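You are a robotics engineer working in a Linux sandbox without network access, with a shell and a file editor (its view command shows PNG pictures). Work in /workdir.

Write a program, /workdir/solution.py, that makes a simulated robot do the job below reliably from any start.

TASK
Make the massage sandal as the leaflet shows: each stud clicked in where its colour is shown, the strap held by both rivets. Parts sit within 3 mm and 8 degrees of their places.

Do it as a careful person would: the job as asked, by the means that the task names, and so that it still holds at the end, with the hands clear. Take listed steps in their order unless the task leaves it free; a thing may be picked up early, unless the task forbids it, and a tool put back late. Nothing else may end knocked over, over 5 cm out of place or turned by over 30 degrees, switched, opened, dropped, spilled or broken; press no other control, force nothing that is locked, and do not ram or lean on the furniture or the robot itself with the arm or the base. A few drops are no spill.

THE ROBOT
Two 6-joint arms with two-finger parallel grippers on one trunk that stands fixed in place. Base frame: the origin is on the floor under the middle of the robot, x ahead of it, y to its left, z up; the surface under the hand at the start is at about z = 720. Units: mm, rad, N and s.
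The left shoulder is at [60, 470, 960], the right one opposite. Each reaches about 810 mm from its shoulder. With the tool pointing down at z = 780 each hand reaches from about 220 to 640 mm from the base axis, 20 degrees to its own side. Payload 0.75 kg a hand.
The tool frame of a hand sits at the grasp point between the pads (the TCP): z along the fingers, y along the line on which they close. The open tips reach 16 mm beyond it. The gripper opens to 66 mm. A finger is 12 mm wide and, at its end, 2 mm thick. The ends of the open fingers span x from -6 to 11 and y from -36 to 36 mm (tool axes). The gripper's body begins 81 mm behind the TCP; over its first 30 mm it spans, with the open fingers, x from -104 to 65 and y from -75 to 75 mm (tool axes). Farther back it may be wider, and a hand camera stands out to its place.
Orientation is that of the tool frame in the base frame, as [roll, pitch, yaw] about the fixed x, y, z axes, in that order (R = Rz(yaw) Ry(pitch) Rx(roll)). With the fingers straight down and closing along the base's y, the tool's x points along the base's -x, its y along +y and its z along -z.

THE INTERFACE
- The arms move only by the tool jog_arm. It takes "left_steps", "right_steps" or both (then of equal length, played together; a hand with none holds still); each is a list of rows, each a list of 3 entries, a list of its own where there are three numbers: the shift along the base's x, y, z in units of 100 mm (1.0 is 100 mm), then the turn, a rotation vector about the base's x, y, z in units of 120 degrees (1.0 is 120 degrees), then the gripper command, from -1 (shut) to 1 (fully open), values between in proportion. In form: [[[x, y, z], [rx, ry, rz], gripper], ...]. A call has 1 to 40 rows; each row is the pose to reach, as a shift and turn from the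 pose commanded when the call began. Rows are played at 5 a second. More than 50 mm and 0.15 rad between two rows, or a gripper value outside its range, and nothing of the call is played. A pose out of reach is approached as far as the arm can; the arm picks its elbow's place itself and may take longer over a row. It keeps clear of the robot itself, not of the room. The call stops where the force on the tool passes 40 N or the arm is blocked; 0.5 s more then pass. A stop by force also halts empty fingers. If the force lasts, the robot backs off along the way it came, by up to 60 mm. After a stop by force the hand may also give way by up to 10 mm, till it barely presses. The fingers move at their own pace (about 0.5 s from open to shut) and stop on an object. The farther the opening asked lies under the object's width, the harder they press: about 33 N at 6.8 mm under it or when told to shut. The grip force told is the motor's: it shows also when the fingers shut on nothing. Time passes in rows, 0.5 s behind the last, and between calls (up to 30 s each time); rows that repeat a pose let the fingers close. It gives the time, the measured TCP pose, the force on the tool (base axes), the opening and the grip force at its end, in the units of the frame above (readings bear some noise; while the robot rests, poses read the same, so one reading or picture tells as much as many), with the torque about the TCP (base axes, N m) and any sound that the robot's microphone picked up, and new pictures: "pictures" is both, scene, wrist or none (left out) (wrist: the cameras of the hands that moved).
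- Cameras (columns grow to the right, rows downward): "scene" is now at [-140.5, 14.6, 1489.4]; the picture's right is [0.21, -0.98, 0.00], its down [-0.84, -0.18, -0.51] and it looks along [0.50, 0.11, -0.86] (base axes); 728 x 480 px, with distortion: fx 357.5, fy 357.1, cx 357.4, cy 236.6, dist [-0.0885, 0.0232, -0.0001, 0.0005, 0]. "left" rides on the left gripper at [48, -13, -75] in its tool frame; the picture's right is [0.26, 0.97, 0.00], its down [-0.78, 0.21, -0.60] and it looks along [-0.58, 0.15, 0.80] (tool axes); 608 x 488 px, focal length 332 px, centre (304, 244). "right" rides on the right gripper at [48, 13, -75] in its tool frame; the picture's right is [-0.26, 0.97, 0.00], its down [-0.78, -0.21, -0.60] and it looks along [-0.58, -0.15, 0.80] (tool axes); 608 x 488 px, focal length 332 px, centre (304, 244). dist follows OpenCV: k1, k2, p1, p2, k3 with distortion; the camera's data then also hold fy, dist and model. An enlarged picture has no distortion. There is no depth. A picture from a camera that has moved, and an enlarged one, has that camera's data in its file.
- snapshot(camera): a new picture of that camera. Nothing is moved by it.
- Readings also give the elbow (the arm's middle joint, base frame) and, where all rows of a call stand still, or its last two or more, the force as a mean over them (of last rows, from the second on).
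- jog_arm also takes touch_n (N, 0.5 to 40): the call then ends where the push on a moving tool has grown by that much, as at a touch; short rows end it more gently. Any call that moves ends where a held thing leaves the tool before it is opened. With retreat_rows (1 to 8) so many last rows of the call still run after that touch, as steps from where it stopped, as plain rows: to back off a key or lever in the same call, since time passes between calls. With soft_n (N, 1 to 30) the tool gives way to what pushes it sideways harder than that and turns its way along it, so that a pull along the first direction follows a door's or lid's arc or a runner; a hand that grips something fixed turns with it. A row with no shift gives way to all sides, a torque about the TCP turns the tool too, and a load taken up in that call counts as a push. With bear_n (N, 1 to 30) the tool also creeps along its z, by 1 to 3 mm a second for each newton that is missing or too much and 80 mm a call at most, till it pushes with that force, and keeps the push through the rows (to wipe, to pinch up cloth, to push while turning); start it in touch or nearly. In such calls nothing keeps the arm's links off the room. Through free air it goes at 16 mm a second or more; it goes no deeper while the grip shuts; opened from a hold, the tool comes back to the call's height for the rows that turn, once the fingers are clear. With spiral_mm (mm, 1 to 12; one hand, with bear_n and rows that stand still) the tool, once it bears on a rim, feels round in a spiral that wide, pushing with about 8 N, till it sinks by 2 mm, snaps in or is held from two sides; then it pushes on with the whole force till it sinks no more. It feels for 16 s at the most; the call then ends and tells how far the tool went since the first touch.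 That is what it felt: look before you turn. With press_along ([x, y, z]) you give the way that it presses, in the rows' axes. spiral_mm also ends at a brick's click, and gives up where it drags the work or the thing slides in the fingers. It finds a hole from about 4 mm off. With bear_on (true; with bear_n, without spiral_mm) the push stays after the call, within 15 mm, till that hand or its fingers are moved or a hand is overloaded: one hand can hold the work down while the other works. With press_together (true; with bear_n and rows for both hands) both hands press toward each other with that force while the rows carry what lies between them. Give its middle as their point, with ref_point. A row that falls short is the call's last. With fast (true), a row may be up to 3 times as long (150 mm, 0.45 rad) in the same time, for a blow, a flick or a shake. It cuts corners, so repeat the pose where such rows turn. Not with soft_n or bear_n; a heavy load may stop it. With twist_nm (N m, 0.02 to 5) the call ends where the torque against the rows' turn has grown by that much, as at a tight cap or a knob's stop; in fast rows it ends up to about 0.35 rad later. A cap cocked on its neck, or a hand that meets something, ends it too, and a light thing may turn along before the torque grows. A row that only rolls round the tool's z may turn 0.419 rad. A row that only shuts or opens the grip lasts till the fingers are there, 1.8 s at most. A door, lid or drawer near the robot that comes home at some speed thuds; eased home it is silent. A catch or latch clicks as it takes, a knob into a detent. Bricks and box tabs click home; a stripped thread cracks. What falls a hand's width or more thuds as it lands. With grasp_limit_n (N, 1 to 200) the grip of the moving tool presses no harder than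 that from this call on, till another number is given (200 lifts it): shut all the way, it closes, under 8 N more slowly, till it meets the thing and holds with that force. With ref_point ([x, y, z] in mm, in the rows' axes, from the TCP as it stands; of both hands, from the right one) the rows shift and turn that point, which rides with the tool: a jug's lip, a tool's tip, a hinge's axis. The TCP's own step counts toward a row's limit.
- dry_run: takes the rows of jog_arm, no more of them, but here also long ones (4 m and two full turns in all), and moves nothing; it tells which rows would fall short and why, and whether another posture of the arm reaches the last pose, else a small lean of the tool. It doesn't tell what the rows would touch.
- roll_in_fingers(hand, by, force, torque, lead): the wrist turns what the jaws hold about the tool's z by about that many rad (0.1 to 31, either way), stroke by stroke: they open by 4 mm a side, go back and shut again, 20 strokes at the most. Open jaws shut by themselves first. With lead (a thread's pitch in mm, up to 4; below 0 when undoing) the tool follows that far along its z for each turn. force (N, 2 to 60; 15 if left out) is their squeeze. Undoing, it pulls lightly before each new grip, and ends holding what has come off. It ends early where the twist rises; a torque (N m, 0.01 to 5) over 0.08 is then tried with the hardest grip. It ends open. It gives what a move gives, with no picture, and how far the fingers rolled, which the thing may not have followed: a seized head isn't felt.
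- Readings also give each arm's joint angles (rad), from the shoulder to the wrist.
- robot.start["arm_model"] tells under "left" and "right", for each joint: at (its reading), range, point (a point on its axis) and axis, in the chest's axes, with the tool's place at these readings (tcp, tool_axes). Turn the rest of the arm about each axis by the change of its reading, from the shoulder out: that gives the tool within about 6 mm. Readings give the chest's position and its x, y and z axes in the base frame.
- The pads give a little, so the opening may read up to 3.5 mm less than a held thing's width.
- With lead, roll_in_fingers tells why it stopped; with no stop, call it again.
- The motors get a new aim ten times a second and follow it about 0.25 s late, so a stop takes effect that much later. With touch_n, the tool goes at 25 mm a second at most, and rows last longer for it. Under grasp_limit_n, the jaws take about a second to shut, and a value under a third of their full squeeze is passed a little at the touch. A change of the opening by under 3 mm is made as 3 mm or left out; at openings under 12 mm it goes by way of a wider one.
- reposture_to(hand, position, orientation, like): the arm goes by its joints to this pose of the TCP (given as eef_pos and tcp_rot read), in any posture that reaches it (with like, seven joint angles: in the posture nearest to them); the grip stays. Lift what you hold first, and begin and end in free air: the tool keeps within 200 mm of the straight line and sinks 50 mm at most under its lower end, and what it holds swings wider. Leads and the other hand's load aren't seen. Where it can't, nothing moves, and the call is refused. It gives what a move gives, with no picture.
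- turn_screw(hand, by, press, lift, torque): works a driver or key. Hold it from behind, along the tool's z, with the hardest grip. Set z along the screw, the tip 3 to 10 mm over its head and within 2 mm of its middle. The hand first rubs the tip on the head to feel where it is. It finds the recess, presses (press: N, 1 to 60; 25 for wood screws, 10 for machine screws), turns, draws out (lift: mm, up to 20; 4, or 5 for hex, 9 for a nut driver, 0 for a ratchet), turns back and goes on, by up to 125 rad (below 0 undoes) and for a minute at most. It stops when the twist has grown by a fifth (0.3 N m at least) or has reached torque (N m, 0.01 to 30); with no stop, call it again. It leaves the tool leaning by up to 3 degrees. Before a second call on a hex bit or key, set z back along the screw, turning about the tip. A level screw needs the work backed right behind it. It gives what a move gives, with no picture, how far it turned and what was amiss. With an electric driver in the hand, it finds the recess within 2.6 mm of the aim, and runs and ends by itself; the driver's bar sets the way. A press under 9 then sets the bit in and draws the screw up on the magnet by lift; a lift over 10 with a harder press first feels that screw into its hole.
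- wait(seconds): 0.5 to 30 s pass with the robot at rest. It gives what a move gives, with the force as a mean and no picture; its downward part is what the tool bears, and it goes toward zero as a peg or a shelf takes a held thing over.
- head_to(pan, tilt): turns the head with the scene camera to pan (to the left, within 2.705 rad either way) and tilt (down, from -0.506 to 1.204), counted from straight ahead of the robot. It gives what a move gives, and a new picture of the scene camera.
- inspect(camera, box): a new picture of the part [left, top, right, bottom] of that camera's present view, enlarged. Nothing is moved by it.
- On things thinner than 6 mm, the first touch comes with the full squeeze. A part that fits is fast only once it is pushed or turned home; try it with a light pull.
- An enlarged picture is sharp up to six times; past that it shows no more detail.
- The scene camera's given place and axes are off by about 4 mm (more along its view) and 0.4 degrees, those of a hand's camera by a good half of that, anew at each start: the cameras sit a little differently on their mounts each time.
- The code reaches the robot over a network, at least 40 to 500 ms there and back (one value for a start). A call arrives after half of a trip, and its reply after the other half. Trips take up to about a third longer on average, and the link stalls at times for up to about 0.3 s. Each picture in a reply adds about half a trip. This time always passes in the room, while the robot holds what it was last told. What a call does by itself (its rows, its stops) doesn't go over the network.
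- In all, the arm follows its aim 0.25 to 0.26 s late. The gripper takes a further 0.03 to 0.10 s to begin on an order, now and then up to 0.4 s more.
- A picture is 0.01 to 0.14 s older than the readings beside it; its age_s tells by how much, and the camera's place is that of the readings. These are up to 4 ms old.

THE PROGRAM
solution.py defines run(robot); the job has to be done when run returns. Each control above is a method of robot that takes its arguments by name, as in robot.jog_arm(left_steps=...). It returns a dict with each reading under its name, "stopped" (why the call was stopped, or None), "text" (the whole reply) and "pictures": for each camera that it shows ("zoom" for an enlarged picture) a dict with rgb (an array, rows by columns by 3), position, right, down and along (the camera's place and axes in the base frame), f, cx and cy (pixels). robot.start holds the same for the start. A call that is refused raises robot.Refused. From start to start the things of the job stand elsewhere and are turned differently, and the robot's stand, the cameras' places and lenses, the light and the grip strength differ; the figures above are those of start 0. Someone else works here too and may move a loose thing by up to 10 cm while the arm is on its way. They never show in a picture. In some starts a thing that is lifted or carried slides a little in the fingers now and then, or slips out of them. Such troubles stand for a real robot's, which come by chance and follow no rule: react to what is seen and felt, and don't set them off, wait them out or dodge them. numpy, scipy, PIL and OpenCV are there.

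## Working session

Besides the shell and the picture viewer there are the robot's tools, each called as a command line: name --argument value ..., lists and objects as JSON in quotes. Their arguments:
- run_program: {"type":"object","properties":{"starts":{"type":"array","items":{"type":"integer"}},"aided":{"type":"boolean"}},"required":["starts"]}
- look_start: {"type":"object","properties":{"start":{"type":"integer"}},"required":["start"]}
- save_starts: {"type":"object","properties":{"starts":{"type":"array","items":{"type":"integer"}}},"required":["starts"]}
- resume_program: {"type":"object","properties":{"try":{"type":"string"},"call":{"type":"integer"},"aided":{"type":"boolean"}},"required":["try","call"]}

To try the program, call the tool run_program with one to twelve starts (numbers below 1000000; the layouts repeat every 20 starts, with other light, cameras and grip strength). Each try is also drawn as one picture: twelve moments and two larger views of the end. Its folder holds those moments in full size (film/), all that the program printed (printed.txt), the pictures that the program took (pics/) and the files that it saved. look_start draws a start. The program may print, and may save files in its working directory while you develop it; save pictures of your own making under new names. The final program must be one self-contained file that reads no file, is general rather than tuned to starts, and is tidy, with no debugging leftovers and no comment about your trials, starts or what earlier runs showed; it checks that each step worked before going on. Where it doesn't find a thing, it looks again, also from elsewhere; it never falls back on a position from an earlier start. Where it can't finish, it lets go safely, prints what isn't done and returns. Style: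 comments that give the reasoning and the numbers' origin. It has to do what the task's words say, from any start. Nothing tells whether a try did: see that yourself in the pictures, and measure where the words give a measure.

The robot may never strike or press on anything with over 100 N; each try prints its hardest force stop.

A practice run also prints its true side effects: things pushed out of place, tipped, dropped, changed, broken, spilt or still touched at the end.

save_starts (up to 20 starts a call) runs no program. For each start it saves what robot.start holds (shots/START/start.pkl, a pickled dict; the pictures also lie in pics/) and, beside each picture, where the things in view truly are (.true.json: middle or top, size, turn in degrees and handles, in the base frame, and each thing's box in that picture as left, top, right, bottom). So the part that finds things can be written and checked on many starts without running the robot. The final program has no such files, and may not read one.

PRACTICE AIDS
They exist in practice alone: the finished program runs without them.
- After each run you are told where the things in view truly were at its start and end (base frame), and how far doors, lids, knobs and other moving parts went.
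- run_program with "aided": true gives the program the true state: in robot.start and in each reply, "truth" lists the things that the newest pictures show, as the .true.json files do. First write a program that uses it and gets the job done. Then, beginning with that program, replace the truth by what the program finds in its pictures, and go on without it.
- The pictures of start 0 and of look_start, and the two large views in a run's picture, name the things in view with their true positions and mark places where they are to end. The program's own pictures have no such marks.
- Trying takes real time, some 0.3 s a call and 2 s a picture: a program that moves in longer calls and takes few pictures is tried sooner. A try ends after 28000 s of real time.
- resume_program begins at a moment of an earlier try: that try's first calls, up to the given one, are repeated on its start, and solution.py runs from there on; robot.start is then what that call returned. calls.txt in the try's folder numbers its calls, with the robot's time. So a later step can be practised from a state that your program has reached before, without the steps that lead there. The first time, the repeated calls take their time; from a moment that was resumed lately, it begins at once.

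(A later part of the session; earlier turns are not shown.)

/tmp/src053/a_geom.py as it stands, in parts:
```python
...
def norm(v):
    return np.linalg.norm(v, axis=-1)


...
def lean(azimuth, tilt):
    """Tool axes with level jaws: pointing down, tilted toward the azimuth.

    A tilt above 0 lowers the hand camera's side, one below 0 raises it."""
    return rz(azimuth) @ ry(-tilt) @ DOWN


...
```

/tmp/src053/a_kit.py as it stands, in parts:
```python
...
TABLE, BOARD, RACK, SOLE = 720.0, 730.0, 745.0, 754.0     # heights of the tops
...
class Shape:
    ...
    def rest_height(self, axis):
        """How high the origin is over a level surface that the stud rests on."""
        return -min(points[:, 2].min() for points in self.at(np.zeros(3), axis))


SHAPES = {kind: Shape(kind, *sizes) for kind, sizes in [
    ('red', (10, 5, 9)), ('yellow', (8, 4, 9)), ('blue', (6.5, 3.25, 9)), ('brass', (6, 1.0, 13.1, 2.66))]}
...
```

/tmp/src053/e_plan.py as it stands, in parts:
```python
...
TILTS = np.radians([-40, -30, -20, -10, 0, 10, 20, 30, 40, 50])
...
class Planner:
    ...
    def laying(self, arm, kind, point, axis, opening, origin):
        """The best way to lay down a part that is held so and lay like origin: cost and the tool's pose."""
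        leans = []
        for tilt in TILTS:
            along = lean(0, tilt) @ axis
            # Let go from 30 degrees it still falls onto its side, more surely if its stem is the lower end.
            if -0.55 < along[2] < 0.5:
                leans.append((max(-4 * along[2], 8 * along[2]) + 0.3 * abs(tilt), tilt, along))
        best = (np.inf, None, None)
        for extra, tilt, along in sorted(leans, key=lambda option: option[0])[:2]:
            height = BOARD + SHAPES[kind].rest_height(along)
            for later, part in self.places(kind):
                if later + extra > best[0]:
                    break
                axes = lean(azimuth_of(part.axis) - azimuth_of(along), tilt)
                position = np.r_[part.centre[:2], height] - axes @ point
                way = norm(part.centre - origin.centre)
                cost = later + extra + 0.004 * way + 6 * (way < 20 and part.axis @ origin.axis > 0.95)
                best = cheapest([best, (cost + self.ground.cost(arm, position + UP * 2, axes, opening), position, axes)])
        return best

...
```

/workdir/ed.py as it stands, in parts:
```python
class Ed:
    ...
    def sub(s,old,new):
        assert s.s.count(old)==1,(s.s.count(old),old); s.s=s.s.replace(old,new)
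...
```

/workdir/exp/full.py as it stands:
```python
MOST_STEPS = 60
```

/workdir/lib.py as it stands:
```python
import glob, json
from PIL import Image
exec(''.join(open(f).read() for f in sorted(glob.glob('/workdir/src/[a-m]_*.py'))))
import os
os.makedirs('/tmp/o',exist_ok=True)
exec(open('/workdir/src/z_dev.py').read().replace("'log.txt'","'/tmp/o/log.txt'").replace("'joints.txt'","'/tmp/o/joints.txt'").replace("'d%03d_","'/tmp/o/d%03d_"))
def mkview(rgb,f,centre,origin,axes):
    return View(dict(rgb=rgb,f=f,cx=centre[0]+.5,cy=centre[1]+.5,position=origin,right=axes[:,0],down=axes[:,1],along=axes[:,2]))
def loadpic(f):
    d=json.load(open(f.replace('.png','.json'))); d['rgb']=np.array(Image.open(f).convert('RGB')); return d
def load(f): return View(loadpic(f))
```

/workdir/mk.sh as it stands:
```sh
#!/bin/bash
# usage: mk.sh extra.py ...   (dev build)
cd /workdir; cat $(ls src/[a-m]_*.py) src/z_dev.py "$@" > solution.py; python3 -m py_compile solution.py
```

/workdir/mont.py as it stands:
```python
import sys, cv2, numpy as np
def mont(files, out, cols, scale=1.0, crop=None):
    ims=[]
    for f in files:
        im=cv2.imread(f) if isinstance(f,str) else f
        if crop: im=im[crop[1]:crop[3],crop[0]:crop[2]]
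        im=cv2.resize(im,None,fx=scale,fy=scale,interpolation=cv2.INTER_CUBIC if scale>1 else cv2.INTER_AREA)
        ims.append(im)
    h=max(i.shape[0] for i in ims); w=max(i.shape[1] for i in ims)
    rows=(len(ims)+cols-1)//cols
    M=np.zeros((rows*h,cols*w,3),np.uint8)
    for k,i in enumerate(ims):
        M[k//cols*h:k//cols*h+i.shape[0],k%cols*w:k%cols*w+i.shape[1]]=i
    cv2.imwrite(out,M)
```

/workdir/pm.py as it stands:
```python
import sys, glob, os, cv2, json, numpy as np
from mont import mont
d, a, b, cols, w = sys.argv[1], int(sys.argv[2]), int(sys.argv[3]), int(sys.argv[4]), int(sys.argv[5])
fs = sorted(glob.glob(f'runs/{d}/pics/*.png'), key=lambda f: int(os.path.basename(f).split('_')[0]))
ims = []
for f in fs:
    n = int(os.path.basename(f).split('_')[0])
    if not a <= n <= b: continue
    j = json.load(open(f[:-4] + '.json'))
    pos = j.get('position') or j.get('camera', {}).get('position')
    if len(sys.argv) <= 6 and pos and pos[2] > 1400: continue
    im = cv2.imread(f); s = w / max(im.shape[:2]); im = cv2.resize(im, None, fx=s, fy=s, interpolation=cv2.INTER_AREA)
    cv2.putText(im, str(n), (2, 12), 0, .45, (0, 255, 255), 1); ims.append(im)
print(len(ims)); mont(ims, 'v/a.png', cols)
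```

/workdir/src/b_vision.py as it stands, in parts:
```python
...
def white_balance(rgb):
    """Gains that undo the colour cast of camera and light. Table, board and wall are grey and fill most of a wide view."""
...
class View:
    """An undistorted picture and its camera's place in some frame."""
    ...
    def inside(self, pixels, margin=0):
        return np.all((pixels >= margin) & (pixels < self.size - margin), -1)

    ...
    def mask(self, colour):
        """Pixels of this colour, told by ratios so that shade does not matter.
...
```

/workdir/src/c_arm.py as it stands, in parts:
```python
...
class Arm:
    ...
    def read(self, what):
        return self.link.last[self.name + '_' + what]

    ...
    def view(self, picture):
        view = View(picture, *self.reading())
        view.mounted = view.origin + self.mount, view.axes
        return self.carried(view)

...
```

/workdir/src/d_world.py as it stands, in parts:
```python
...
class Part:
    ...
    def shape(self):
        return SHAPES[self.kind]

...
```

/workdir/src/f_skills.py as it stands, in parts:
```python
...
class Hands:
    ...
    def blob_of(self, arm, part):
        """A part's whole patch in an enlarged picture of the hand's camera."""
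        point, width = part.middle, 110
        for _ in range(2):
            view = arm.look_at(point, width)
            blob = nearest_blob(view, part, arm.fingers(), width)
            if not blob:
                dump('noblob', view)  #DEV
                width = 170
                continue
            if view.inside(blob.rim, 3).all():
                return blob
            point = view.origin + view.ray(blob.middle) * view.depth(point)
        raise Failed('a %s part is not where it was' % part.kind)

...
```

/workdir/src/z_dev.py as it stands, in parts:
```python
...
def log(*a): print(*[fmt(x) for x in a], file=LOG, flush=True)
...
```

```bash
cd /workdir && python3 pm.py 065_start3020 635 636 2 500 all; python3 - <<'EOF'
exec(open('/workdir/lib.py').read())
import glob
from mont import mont
g=white_balance(loadpic(glob.glob('/workdir/runs/065_start3020/pics/000_left.png')[0])['rgb']) if glob.glob('/workdir/runs/065_start3020/pics/000_left.png') else 1
ims=[]
for n in (635,636):
    p=loadpic('/workdir/runs/065_start3020/pics/%d_zoom.png'%n); print(p['f'],p['cx'],p['cy']); p['rgb']=p['rgb']*g; v=View(p)
    im=v.rgb.clip(0,255).astype(np.uint8)[...,::-1].copy(); ims.append(im.copy()); im[v.mask('red')]=(255,0,255); ims.append(im)
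mont([cv2.resize(i,None,fx=.6,fy=.6) for i in ims],'/workdir/v/a.png',4)
EOF
```

```text
2
679.4 260.0 499.5
677.1 273.4 497.8
```

View /workdir/v/a.png

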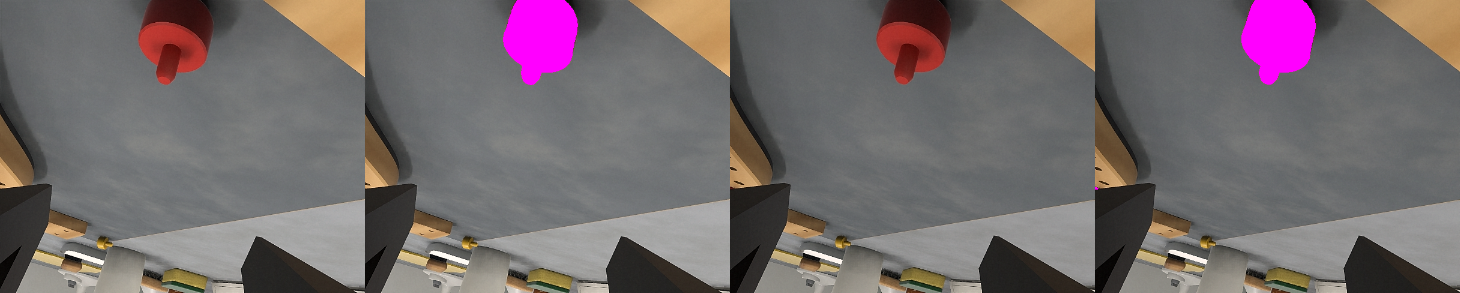

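```bash
cd /workdir && cat > t_lays.py <<'EOF'
import glob,re,collections,numpy as np,sys
S=collections.defaultdict(collections.Counter)
for f in sorted(glob.glob('runs/%s*/log.txt'%(sys.argv[1] if len(sys.argv)>1 else '0[3-9]'))):
    last=None
    for l in open(f):
        m=re.match(r'LAY (\w+) \S+ (\[.*?\]) (\[.*?\])',l)
        if m and m[1]!='strap': last=(m[1],np.array(eval(m[2])),eval(m[3])[2])
        m=re.match(r'examine (\w+) \S+ (\[.*?\]) (\[.*?\])',l)
        if m and last and m[1]==last[0] and np.linalg.norm(np.array(eval(m[2]))-last[1])<90:
            z=eval(m[3])[2]
            S[last[0],int(round(np.degrees(np.arcsin(last[2]))/10))*10]['side' if abs(z)<.2 else 'dome' if z>.5 else 'propped']+=1; last=None
for k in sorted(S): print(k,dict(S[k]))
EOF
python3 t_lays.py; grep -n "^TILTS\|^AZIMUTHS" -B2 src/*.py; sed -n 1,254p src/e_plan.py
```

```text
('blue', -10) {'side': 14}
('blue', 0) {'side': 123}
('brass', -10) {'side': 9}
('brass', 0) {'side': 126}
('brass', 10) {'side': 1}
('red', -10) {'side': 7}
('red', 0) {'side': 35, 'propped': 1}
('red', 10) {'side': 16, 'propped': 1, 'dome': 2}
('red', 20) {'dome': 24, 'side': 2}
('red', 30) {'dome': 1}
('yellow', -30) {'side': 2}
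('yellow', -10) {'side': 19}
('yellow', 0) {'side': 234, 'dome': 1, 'propped': 2}
('yellow', 10) {'side': 10, 'dome': 1}
('yellow', 20) {'side': 3}
src/e_plan.py-130-RESCUE_HOLDS = ([arch_hold(side, tilt) for side in (1, -1) for tilt in (-0.8, -0.55, 0.8)]
src/e_plan.py-131-                + [foot_hold(*way) for way in itertools.product((39, -39), (1, -1), (1, -1), (0.65, 0.9, 1.15, 2.0, 2.3))])
src/e_plan.py:132:AZIMUTHS = np.radians(np.arange(0, 360, 15))
src/e_plan.py-133-# The hand's body touches the table beyond about -42 and 54 degrees. A stud that lies
src/e_plan.py-134-# flat is thus picked at one end of this range and set in at the other.
src/e_plan.py:135:TILTS = np.radians([-40, -30, -20, -10, 0, 10, 20, 30, 40, 50])


# ---------------------------------------------------------------- planning
HOVER = 45.0


class Ground:
    """What the hand must keep clear of: the chart of heights, grown sideways by margins."""

    MARGINS = (0, 2, 4, 8, 16)

    def __init__(self, heights, doubt):
        self.doubt, self.random = doubt, np.random.default_rng(doubt)
        self.charts = np.array([cv2.dilate(heights, cv2.getStructuringElement(cv2.MORPH_ELLIPSE, (m + 1, m + 1)))
                                for m in self.MARGINS])

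    def gap(self, points, margin=4):
        return points[..., 2] - self.charts[(margin, *Chart.index(points))]

    def tightness(self, arm, position, axes, opening):
        """0 if the hand has room to spare, 2 if it is tight, 6 if it may graze, else infinite.

        The tips may all but touch. Farther up, allowance is made for a hand that truly is
        2 or 3 mm lower and turned by 2 or 3 degrees."""
        points, far = hand_points(arm.side, round(opening))
        points, margin = position + points @ axes.T, (far > 20).astype(int) + (far > 60)
        for more, needed, tightness in ((0, 0.04 * far - 1, np.inf), (1, np.minimum(0.2 * far - 1.5, 2 + 0.035 * far), 6),
                                        (2, np.minimum(0.3 * far - 2, 3 + 0.055 * far), 2)):
            if np.any(self.gap(points, margin + more) < needed):
                return tightness
        return 0

    def cost(self, arm, position, axes, opening, tightest=2, force=5):
        """How awkward it is to come down to this pose, and to bear down there with this force."""
        slack = arm.slack(position, axes)
        if slack > 0:
            slack = min(slack, arm.slack(position + approach(axes) * HOVER, axes))
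        if slack > 0 and position[0] < 400:
            # To bear down, the soft shoulder's aim has to lead by about 0.004 rad a newton.
            slack *= not arm.meets_plinth(arm.joints_for(position, axes) + np.eye(6)[1] * 0.004 * force, 12)
        tightness = self.tightness(arm, position, axes, opening) if slack > 0 else np.inf
        if tightness > tightest:
            return np.inf
        # After failures chance has a say, so that the same way is not tried again and again.
        return 5 * max(0, 1 - slack / 0.35) ** 2 + tightness + min(self.doubt, 3) * self.random.random()

    def setting_cost(self, arm, seat, kind, azimuth, angle):
        """The same for pressing home a part that is held at this angle, and letting it go."""
        axes = lean(azimuth, angle)
        return self.cost(arm, seat - axes @ hold_point(angle), axes, 2 * SHAPES[kind].radius + 7, force=35)

    def hover(self, arm, position, axes, opening):
        """A place over this pose where the hand is safe before its camera has told where it truly is."""
        position = position + approach(axes) * HOVER
        return position + UP * max(0, 14 - self.gap(position + arm.bulk(opening) @ axes.T).min())


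def approach(axes):
    """The way to a place from which the hand comes down, for each mm of height.

    From straight above, the camera of a leaning hand would have the goal at its picture's edge."""
    way = UP - axes[:, 2]
    return way / way[2]


def hold_angle(axes, axis):
    """The angle from the fingers to the stem, above 0 toward the camera's side."""
    return np.arctan2(axes[:, 0] @ axis, axes[:, 2] @ axis)


def hold_point(angle):
    """Where in the tool frame the head's underside should be at this hold angle."""
    axis = np.array([np.sin(angle), 0, np.cos(angle)])
    if abs(angle) > 1.0:        # only to lay it down anew: the head's middle 3.5 mm within the pads
        return TIP - UP * 3.5 + axis * Shape.wall / 2
    # The pads cover the head's side, but end 2.8 mm short of its underside, so that
    # they are clear of the sole when the stud is home.
    share = np.clip(angle / 0.87, -1, 1)
    return TIP + [TIP_HALF * share, 0, 0] + axis * (2.8 + TIP_HALF * (1 - abs(share)) * abs(axis[0]))


def lowest_tip(position, axes):
    """The height of the fingertips' lower corner at this pose of the tool."""
    return position[2] + axes[2] @ TIP - TIP_HALF * abs(axes[2, 0])


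def held_to_set_in(arm):
    """Whether the hand holds its part by the head, with the stem free and about ahead."""
    axis = arm.load[1][:, 2]
    covered = (TIP - arm.load[0]) @ axis + TIP_HALF * abs(axis[0])      # of the stem, by the fingers
    return axis[2] > 0.45 and abs(axis[1]) < 0.12 and arm.width > 2 * PIN + 2 and covered < 0.3 * SHAPES[arm.kind].stem


# How to grip a part: the tool's axes, the part's origin in the tool frame, the width
# between the pads when they hold it, and their opening before that.
Grasp = collections.namedtuple('Grasp', 'cost arm axes point width opening', defaults=(None,) * 5)


def cheapest(options, nothing=Grasp(np.inf)):
    """The option whose first entry, its cost, is least."""
    return min(options, key=lambda option: option[0], default=nothing)


# A hold on the strap: its pose in the tool frame, and its width between the pads.
Hold = collections.namedtuple('Hold', 'cost load width')


def arch_hold(side, tilt):
    """The jaws are on the two edges of the arch's top.

    Nearly upright, the hand's camera sees most of both seams, and the studs before and behind."""
    axes = ry(np.arctan(SLOPE)) @ lean(side * np.pi / 2, tilt)
    top = arch(np.mean(BAND), np.array([np.pi / 2]), 2)[0]
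    return Hold(4 * abs(tilt - 0.12), ((3, 0, 1) - axes.T @ top, axes.T), np.ptp(BAND))


def foot_hold(v, end, side, tilt):
    """The jaws are across one end of a foot. So a toppled strap can be swung up."""
    axes = lean(np.pi * (end * side > 0), tilt * side)
    return Hold(5, (TIP - UP * 8 - axes.T @ (24 + 27 * end, v, FOOT / 2), axes.T), 2 * FOOT_HALF)


def tool_for(pose, load):
    """The tool's pose at which a thing that is held like load has this pose."""
    axes = pose[1] @ load[1].T
    return pose[0] - axes @ load[0], axes


STRAP_HOLDS = [arch_hold(side, tilt) for side in (1, -1) for tilt in (-0.3, -0.1, 0.1, 0.3, 0.5)]
RESCUE_HOLDS = ([arch_hold(side, tilt) for side in (1, -1) for tilt in (-0.8, -0.55, 0.8)]
                + [foot_hold(*way) for way in itertools.product((39, -39), (1, -1), (1, -1), (0.65, 0.9, 1.15, 2.0, 2.3))])
AZIMUTHS = np.radians(np.arange(0, 360, 15))
# The hand's body touches the table beyond about -42 and 54 degrees. A stud that lies
# flat is thus picked at one end of this range and set in at the other.
TILTS = np.radians([-40, -30, -20, -10, 0, 10, 20, 30, 40, 50])
HOLD_RANGE = np.radians([-44, 56])


def hemmed_holes(world, arms):
    """The open holes where a hand with a stud that lay flat will lack room once the other studs are in."""
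    ground = Ground(world.heights(['strap', *world.parts], STUDS), 0)
    return {k for k in set(STUDS) - world.filled
            if all(ground.setting_cost(arm, world.on_sole(HOLES[k]), KINDS[k], azimuth, 0.94 * TILTS[-1]) > 3
                   for arm in arms for azimuth in AZIMUTHS)}


class Planner:
    """Chooses arms, grasps, holes and places by trying all and adding up their awkwardness."""

    def __init__(self, world, arms, without, doubt):
        self.world, self.arms = world, arms
        self.ground = Ground(world.heights(without), doubt)
        self.known = {}

    def feasible(self, centre, grasps, tightest=2, extra=0):
        """Those of these grasps that an arm can reach on a part at this place, each with its whole cost."""
        for grasp, arm in itertools.product(grasps, self.arms):
            if norm((centre - arm.shoulder)[:2]) < 760:
                position = centre - grasp.axes @ grasp.point
                cost = self.ground.cost(arm, position, grasp.axes, grasp.opening, tightest)
                if cost < np.inf:
                    cost += 4 * sum(norm(place - position) < 15 and norm(turn_vector(axes.T @ grasp.axes)) < 0.25
                                    for place, axes in self.world.missed)
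                    yield grasp._replace(cost=grasp.cost + cost + extra, arm=arm)

    def grasps(self, part, tilts=TILTS):
        """All ways to grip a part across its head with level jaws."""
        azimuths = AZIMUTHS if abs(part.axis[2]) > 0.95 else azimuth_of(part.axis) + np.array([0, np.pi])
        width, found = 2 * part.shape.radius, []
        for azimuth, tilt in itertools.product(azimuths, tilts):
            axes = lean(azimuth, tilt)
            point = hold_point(hold_angle(axes, part.axis))
            # On a small head that lies flat, the tips' lower corner meets the board first.
            point -= axes[2] * max(0, part.level - lowest_tip(part.centre - axes @ point, axes))
            found.append(Grasp(0.3 * abs(tilt), None, axes, point, width, width + 13))
        return self.feasible(part.centre, found)

    def cramped_grasps(self, part):
        """Ways to grip a part that lies close to something: by head or stem with the jaws
        rolled about it, askew, or from end to end. They open less, and serve only to lay it elsewhere."""
        shape, axis = part.shape, part.axis
        azimuths = AZIMUTHS if abs(axis[2]) > 0.95 else azimuth_of(axis) + np.array([0, np.pi])
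        head, points = -axis * shape.wall / 2, np.concatenate(shape.at(np.zeros(3), axis))
        holds = [(1 + 4 * abs(roll), turn(axis * roll) @ heading(azimuth + np.pi / 2), middle, width)
                 for azimuth in azimuths for roll in (0, 0.2, -0.2, 0.4, -0.4)[:1 if abs(axis[2]) > 0.95 else 5]
                 for middle, width in ((head, 2 * shape.radius), (axis * 0.75 * shape.stem, 2 * PIN))]
        # From end to end the pads touch its two outermost points, which may be 4 mm off their middle.
        for side, skew in itertools.product((1, -1), (0, 0.2, -0.2, 0.4, -0.4)) if abs(axis[2]) < 0.5 else ():
            jaws = side * rz(skew) @ axis
            along = points @ jaws
            middle = (points[along < along.min() + 0.1].mean(0) + points[along > along.max() - 0.1].mean(0)) / 2
            holds += [(2 + 3 * abs(skew) + 0.5 * abs(off), jaws, middle + np.cross(UP, jaws) * off, round(np.ptp(along)))
                      for off in (0, 2, -2, 4, -4)]
        # A stem that slopes down passes under a finger, so the jaws may then be right across it.
        skews = np.arange(0.3, 1.6 if axis[2] < -0.4 else 1.0, 0.3) if abs(axis[2]) < 0.7 else ()
        for azimuth, side, skew in itertools.product(azimuths, (1, -1), skews):
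            jaws = heading(azimuth + np.pi / 2 + side * skew)
            holds.append((2.5 + 3 * min(skew, 1), jaws, head, round(np.ptp(shape.at(part.centre, axis)[0] @ jaws))))
        found = []
        for (cost, jaws, middle, width), tilt, (depth, play) in itertools.product(holds, TILTS, ((3, 10), (2, 6))):
            axes = lean(azimuth_of(jaws) - np.pi / 2, tilt)
            axes = turn_onto(axes[:, 1], jaws) @ axes
            # The fingers widen by 20 degrees; on the stem they must lean away from the head by as much.
            if width > 2 * PIN or abs(hold_angle(axes, axis)) > 1.88:
                found.append(Grasp(cost + 0.3 * abs(tilt) + (10 - play) / 2, None, axes,
                                   TIP - UP * depth - axes.T @ middle, width, width + play))
        # From afar it may seem some mm nearer to its neighbour than it is.
        away = max(CIRCLE, key=lambda way: self.ground.gap(part.centre + way * 8 + CIRCLE * 14, 0).clip(max=0).sum())
        return [grasp for shift in (0, 1.5, 3, 5, 8)[:3 + self.ground.doubt]
                for grasp in self.feasible(part.centre + away * shift, found, 6, 2.5 * shift)]

    def setting(self, arm, kind, angle):
        """The best way to set in a stud that is held at this angle: cost, hole and azimuth."""
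        key = arm.name, kind, round(angle, 2)
            world, best = self.world, (np.inf, None, None)
            for k in world.open_holes(kind) if HOLD_RANGE[0] < angle < HOLD_RANGE[1] else ():
                seat = world.on_sole(world.seat(k))
                own, other = (norm((seat - arm.shoulder * (1, s, 1))[:2]) for s in (1, -1))
                # Far holes come first, while no stud stands before them; each arm keeps to
                # its end. Past 15 degrees the camera sees the stem under the head, while below
                # -8 the head hides both stem and hole.
                extra = (0.01 * (world.sole[0][0] + 120 - seat[0]) + 0.003 * (own - other + 400) - 4 * (k in world.hemmed)
                         + 4 * max(0, 0.3 - angle) + 14 * (angle < -0.15) + 3 * max(0, angle - 0.7))
                if within(world.on_board(rectangle(*np.outer(BOARD_HALF, (-1, 1)))), seat) < 0:
                    extra += 6      # pressing here would tip the sole over the board's edge
                for azimuth in AZIMUTHS:
                    best = cheapest([best, (self.ground.setting_cost(arm, seat, kind, azimuth, angle) + extra, k, azimuth)])
            self.known[key] = best

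    def direct(self, part, tilts=TILTS):
        """The best grasp after which the part can be set in at once. It ends up a little straighter than planned."""
        return cheapest(g._replace(cost=g.cost + self.setting(g.arm, part.kind, 0.94 * hold_angle(g.axes, part.axis))[0])
                        for g in self.grasps(part, tilts))

    def places(self, kind):
        """Free places on the board and ways to lie there that allow a direct grasp, best first."""
            grid = box(np.arange(-100, 101, 25), np.arange(-275, 276, 25), (BOARD,)).reshape(9, -1, 3)
            costs, parts = np.full((*grid.shape[:2], 12), np.inf), {}
            for cell in np.ndindex(costs.shape):
                spot = self.world.on_board(grid[cell[:2]])
                if self.ground.gap(spot + CIRCLE * 10).min() > -1:
                    parts[cell] = Part(kind, spot, -UP, BOARD).rest(heading(AZIMUTHS[2 * cell[2]]), BOARD)
                    costs[cell] = self.direct(parts[cell], TILTS[[0, -1]]).cost
            # It lands up to 10 mm off and may roll, so the places round should do too, and the edge be far.
            bad = np.pad(np.isinf(costs), 1, constant_values=True)[..., 1:-1] * 1.0
            costs += bad[2:, 1:-1] + bad[:-2, 1:-1] + bad[1:-1, 2:] + bad[1:-1, :-2]
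            costs += np.maximum(70 - (BOARD_HALF - np.abs(grid[..., :2])).min(2, keepdims=True), 0) / 30
            self.known[kind] = sorted(((costs[cell], part) for cell, part in parts.items() if costs[cell] < np.inf),
                                      key=lambda option: option[0])
        return self.known[kind]
```

```bash
cd /workdir && cat > /tmp/e3.py <<'EOF'
from ed import Ed
with Ed('src/e_plan.py') as e:
    e.sub("""        leans = []
        for tilt in TILTS:
            along = lean(0, tilt) @ axis
            # Let go from 30 degrees it still falls onto its side, more surely if its stem is the lower end.
            if -0.55 < along[2] < 0.5:
                leans.append((max(-4 * along[2], 8 * along[2]) + 0.3 * abs(tilt), tilt, along))
""", """        shape, leans = SHAPES[kind], []
        for tilt in TILTS:
            along = lean(0, tilt) @ axis
            # Let go from 30 degrees it still falls onto its side, more surely if its stem is the lower end.
            # Once its middle of mass is beyond the head's wall, it rolls onto its dome instead.
            rolls = along[2] * shape.radius > shape.wall - 0.42 * shape.height
            if -0.55 < along[2] < 0.5:
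                leans.append((max(-4 * along[2], 8 * along[2]) + 7 * rolls + 0.3 * abs(tilt), tilt, along))
""")
    e.sub("            height = BOARD + SHAPES[kind].rest_height(along)", "            height = BOARD + shape.rest_height(along)")
with Ed('src/f_skills.py') as e:
    e.sub('''        """A part's whole patch in an enlarged picture of the hand's camera."""
        point, width = part.middle, 110
        for _ in range(2):''', '''        """A part's patch in an enlarged picture of the hand's camera: whole, or at the second look nearly so."""
        point, width = part.middle, 110
        for whole in (1, 0.75):''')
    e.sub("            if view.inside(blob.rim, 3).all():", "            if view.inside(blob.rim, 3).mean() >= whole:")
EOF
PYTHONPATH=. python3 /tmp/e3.py; cat > exp/fixsilent.py <<'EOF'
_restored = restored
def restored(robot):
    job = _restored(robot); job.silent = {}; return job
EOF
./rs.sh 065_start3020 567 4 exp/fixsilent.py
```

```text
runs/065_start3020
```

resume_program --try "065_start3020" --call 567 --aided true

```text
start 3020: the program ran to its end; ended at 1608 s after 123 calls; force stops 0; side effects: none; picture: runs/069_start3020/film.png
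truly, at the start (base frame, mm): wooden sandal sole middle [501.0, 1.0, 742.0], turned -9.0 degrees; black sandal strap middle [410.0, 233.0, 763.0], turned -158.0 degrees; large red massage stud middle [504.0, 251.0, 741.0], turned -87.0 degrees; medium yellow massage stud middle [391.0, 359.0, 738.0], turned -119.0 degrees; small blue massage stud middle [470.0, -110.0, 746.0], turned -90.0 degrees; large red massage stud middle [520.0, -110.0, 747.0], turned -90.0 degrees; medium yellow massage stud middle [623.0, 327.0, 730.0], turned -3.0 degrees; small blue massage stud middle [420.0, 310.0, 746.0], turned -90.0 degrees; medium yellow massage stud middle [579.0, -147.0, 738.0], turned -137.0 degrees; large red massage stud middle [637.0, 398.0, 731.0], turned 86.0 degrees; medium yellow massage stud middle [470.0, -160.0, 746.0], turned -90.0 degrees; small blue massage stud middle [470.0, 360.0, 746.0], turned -90.0 degrees; brass rivet middle [361.0, -122.0, 736.0], turned 69.0 degrees; brass rivet middle [380.0, -173.0, 736.0], turned 88.0 degrees; grey work board middle [460.0, 100.0, 732.0], turned -90.0 degrees
truly, at the end (base frame, mm): wooden sandal sole middle [384.0, 106.0, 742.0], turned -77.0 degrees; black sandal strap middle [387.0, 590.0, 753.0], turned 2.0 degrees; large red massage stud middle [390.0, 152.0, 756.0], turned 132.0 degrees; medium yellow massage stud middle [394.0, 358.0, 738.0], turned -30.0 degrees; small blue massage stud middle [380.0, 107.0, 755.0], turned 14.0 degrees; large red massage stud middle [426.0, 31.0, 756.0], turned 2.0 degrees; medium yellow massage stud middle [361.0, 343.0, 738.0], turned -145.0 degrees; small blue massage stud middle [415.0, -4.0, 755.0], turned 152.0 degrees; medium yellow massage stud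 middle [581.0, -149.0, 738.0], turned -48.0 degrees; large red massage stud middle [359.0, 213.0, 756.0], turned 58.0 degrees; medium yellow massage stud middle [384.0, 23.0, 756.0], turned -98.0 degrees; small blue massage stud middle [348.0, 178.0, 755.0], turned -156.0 degrees; brass rivet middle [363.0, -122.0, 736.0], turned -18.0 degrees; brass rivet middle [382.0, -173.0, 736.0], turned 1.0 degrees
Not done: 3 yellow part(s) not clicked in; 2 brass part(s) not clicked in; the strap is not on the sole
```

```bash
cd /workdir && python3 sm.py 069_start3020 | cut -c1-600; grep -E "^LAY|^PICK|    part " runs/069*/log.txt | head -12 | cut -c1-170; cat bad.py; cat sm.py | head -40
```

```text
== runs/069_start3020
@567 l re(462,265,743) a-130 w5.56 lay | @595 l re(436,268,743) a140 lay | @622 l re(463,246,740) a50 SET0 | @662 l ye(629,333,732) a-140 w5.56 lay END ['3 yellow part(s) not clicked in', '2 brass part(s) not clicked i
PICK left red [462.4, 265.3, 743.0] [0.0, 0.0, 1.0] tool [-0.0, -0.77, -0.64] angle -130.0 width 5.56 15.56
    part [-4.9, 4.9, -6.3] [-0.04, -0.04, 1.0] [75.0, 18.0] [75.0, 18.0]
    part [-2.0, -0.99, 1.03] [-0.04, -0.03, 1.0] [98.0, 24.0] [98.0, 24.0]
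    part [-0.55, -0.88, 0.19] [-0.04, -0.04, 1.0] [87.0, 28.0] [50.0, 28.0]
LAY red 5.22 [438.5, 233.3, 752.5] [-0.0, -0.99, 0.17] [0.01, 0.5, -0.87]
PICK left red [436.4, 268.0, 743.0] [0.0, 0.0, 1.0] tool [-0.17, 0.62, -0.77] angle 140.0 width 20 33
    part [3.1, 1.1, -1.0] [-0.01, -0.05, 1.0] [115.0, 0.0] [108.0, 0.0]
    part [-1.24, -0.18, -0.01] [-0.01, -0.0, 1.0] [115.0, 0.0] [113.0, 0.0]
    part [-0.07, 0.08, -0.38] [-0.01, -0.01, 1.0] [116.0, 0.0] [112.0, 0.0]
LAY red 6.2 [463.8, 247.7, 751.6] [-0.0, -0.99, 0.16] [0.0, 0.64, -0.77]
PICK left red [463.4, 246.3, 740.0] [0.0, -1.0, -0.0] tool [0.0, -0.64, -0.77] angle 50.0 width 20 33
    part [-3.4, 7.5, -5.8] [0.01, -1.0, -0.03] [92.0, 26.0] [92.0, 26.0]
#!/usr/bin/env python3
"""only the steps with something amiss"""
import sys,subprocess,re
for l in subprocess.run(['python3','sm.py',sys.argv[1]],capture_output=True,text=True).stdout.splitlines():
    if l.startswith('=='): name=l[8:]; continue
    s=l.split(' | ')
    print(name,len(s),'steps',l.count(' lay'),'lays',l.count(' tow'),'tows:',' | '.join(x for x in s if re.search(r'FAILED|STOPPED|SHORT|CRASH|Error|thud|try[2-9]|\(x',x)))
#!/usr/bin/env python3
"""one short line per step"""
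import sys,glob,re
for d in sorted(glob.glob('runs/%s*'%sys.argv[1])):
    print('==',d); out=[]
    for l in open(d+'/log.txt'):
        l=l.rstrip()
        if m:=re.match(r'--- step at call (\d+)',l): out.append(['@'+m[1]])
        elif m:=re.match(r'PICK STRAP (\w)',l): out[-1].append('strap '+m[1])
        elif m:=re.match(r'PICK (\w)\w+ (\w+) \[(.*?)\] \[(.*?)\].*angle (\S+) width (\S+)',l):
            c=eval(m[3]); out[-1].append('%s %s(%d,%d,%d) a%d%s'%(m[1],m[2][:2],*c,float(m[5]),'' if float(m[6]) in (12,13,16,20) else ' w'+m[6]))
        elif l.startswith('LAY'): out[-1].append('lay')
        elif m:=re.match(r'SET \w+ (\d+) (\w+) attempt (\d)',l): out[-1].append('SET%s%s%s'%(m[1],'' if m[2]=='True' else ' silent','' if m[3]=='0' else ' try'+m[3]))
        elif l.startswith('PRESSED'): out[-1].append(l[:60])
        elif '[felt' in l: out[-1].append('felt')
        elif '[pulled' in l: out[-1].append('tow') if not out[-1][-1].startswith('tow') else out[-1].__setitem__(-1,out[-1][-1]+'+')
        elif l.startswith(('FAILED','END','CRASH')) or 'Error' in l or 'SHORT' in l or 'thud' in l and 'HEARD' in l or 'STOPPED' in l and 'sank' not in l and 'snapped' not in l: out[-1].append(l.strip()[:70])
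    s=[];last=None;n=0
    for o in out:
        if o[1:]==last and o[1:]: n+=1; continue
        if n: s.append('(x%d)'%(n+1)); n=0
        last=o[1:]; s.append(' '.join(o))
    print(' | '.join(s))
```

```bash
cd /workdir && cp -r src /tmp/src070 && ./mk.sh exp/full.py && python3 -c "import ast;ast.parse(open('solution.py').read())"
```

```text
(no output)
```

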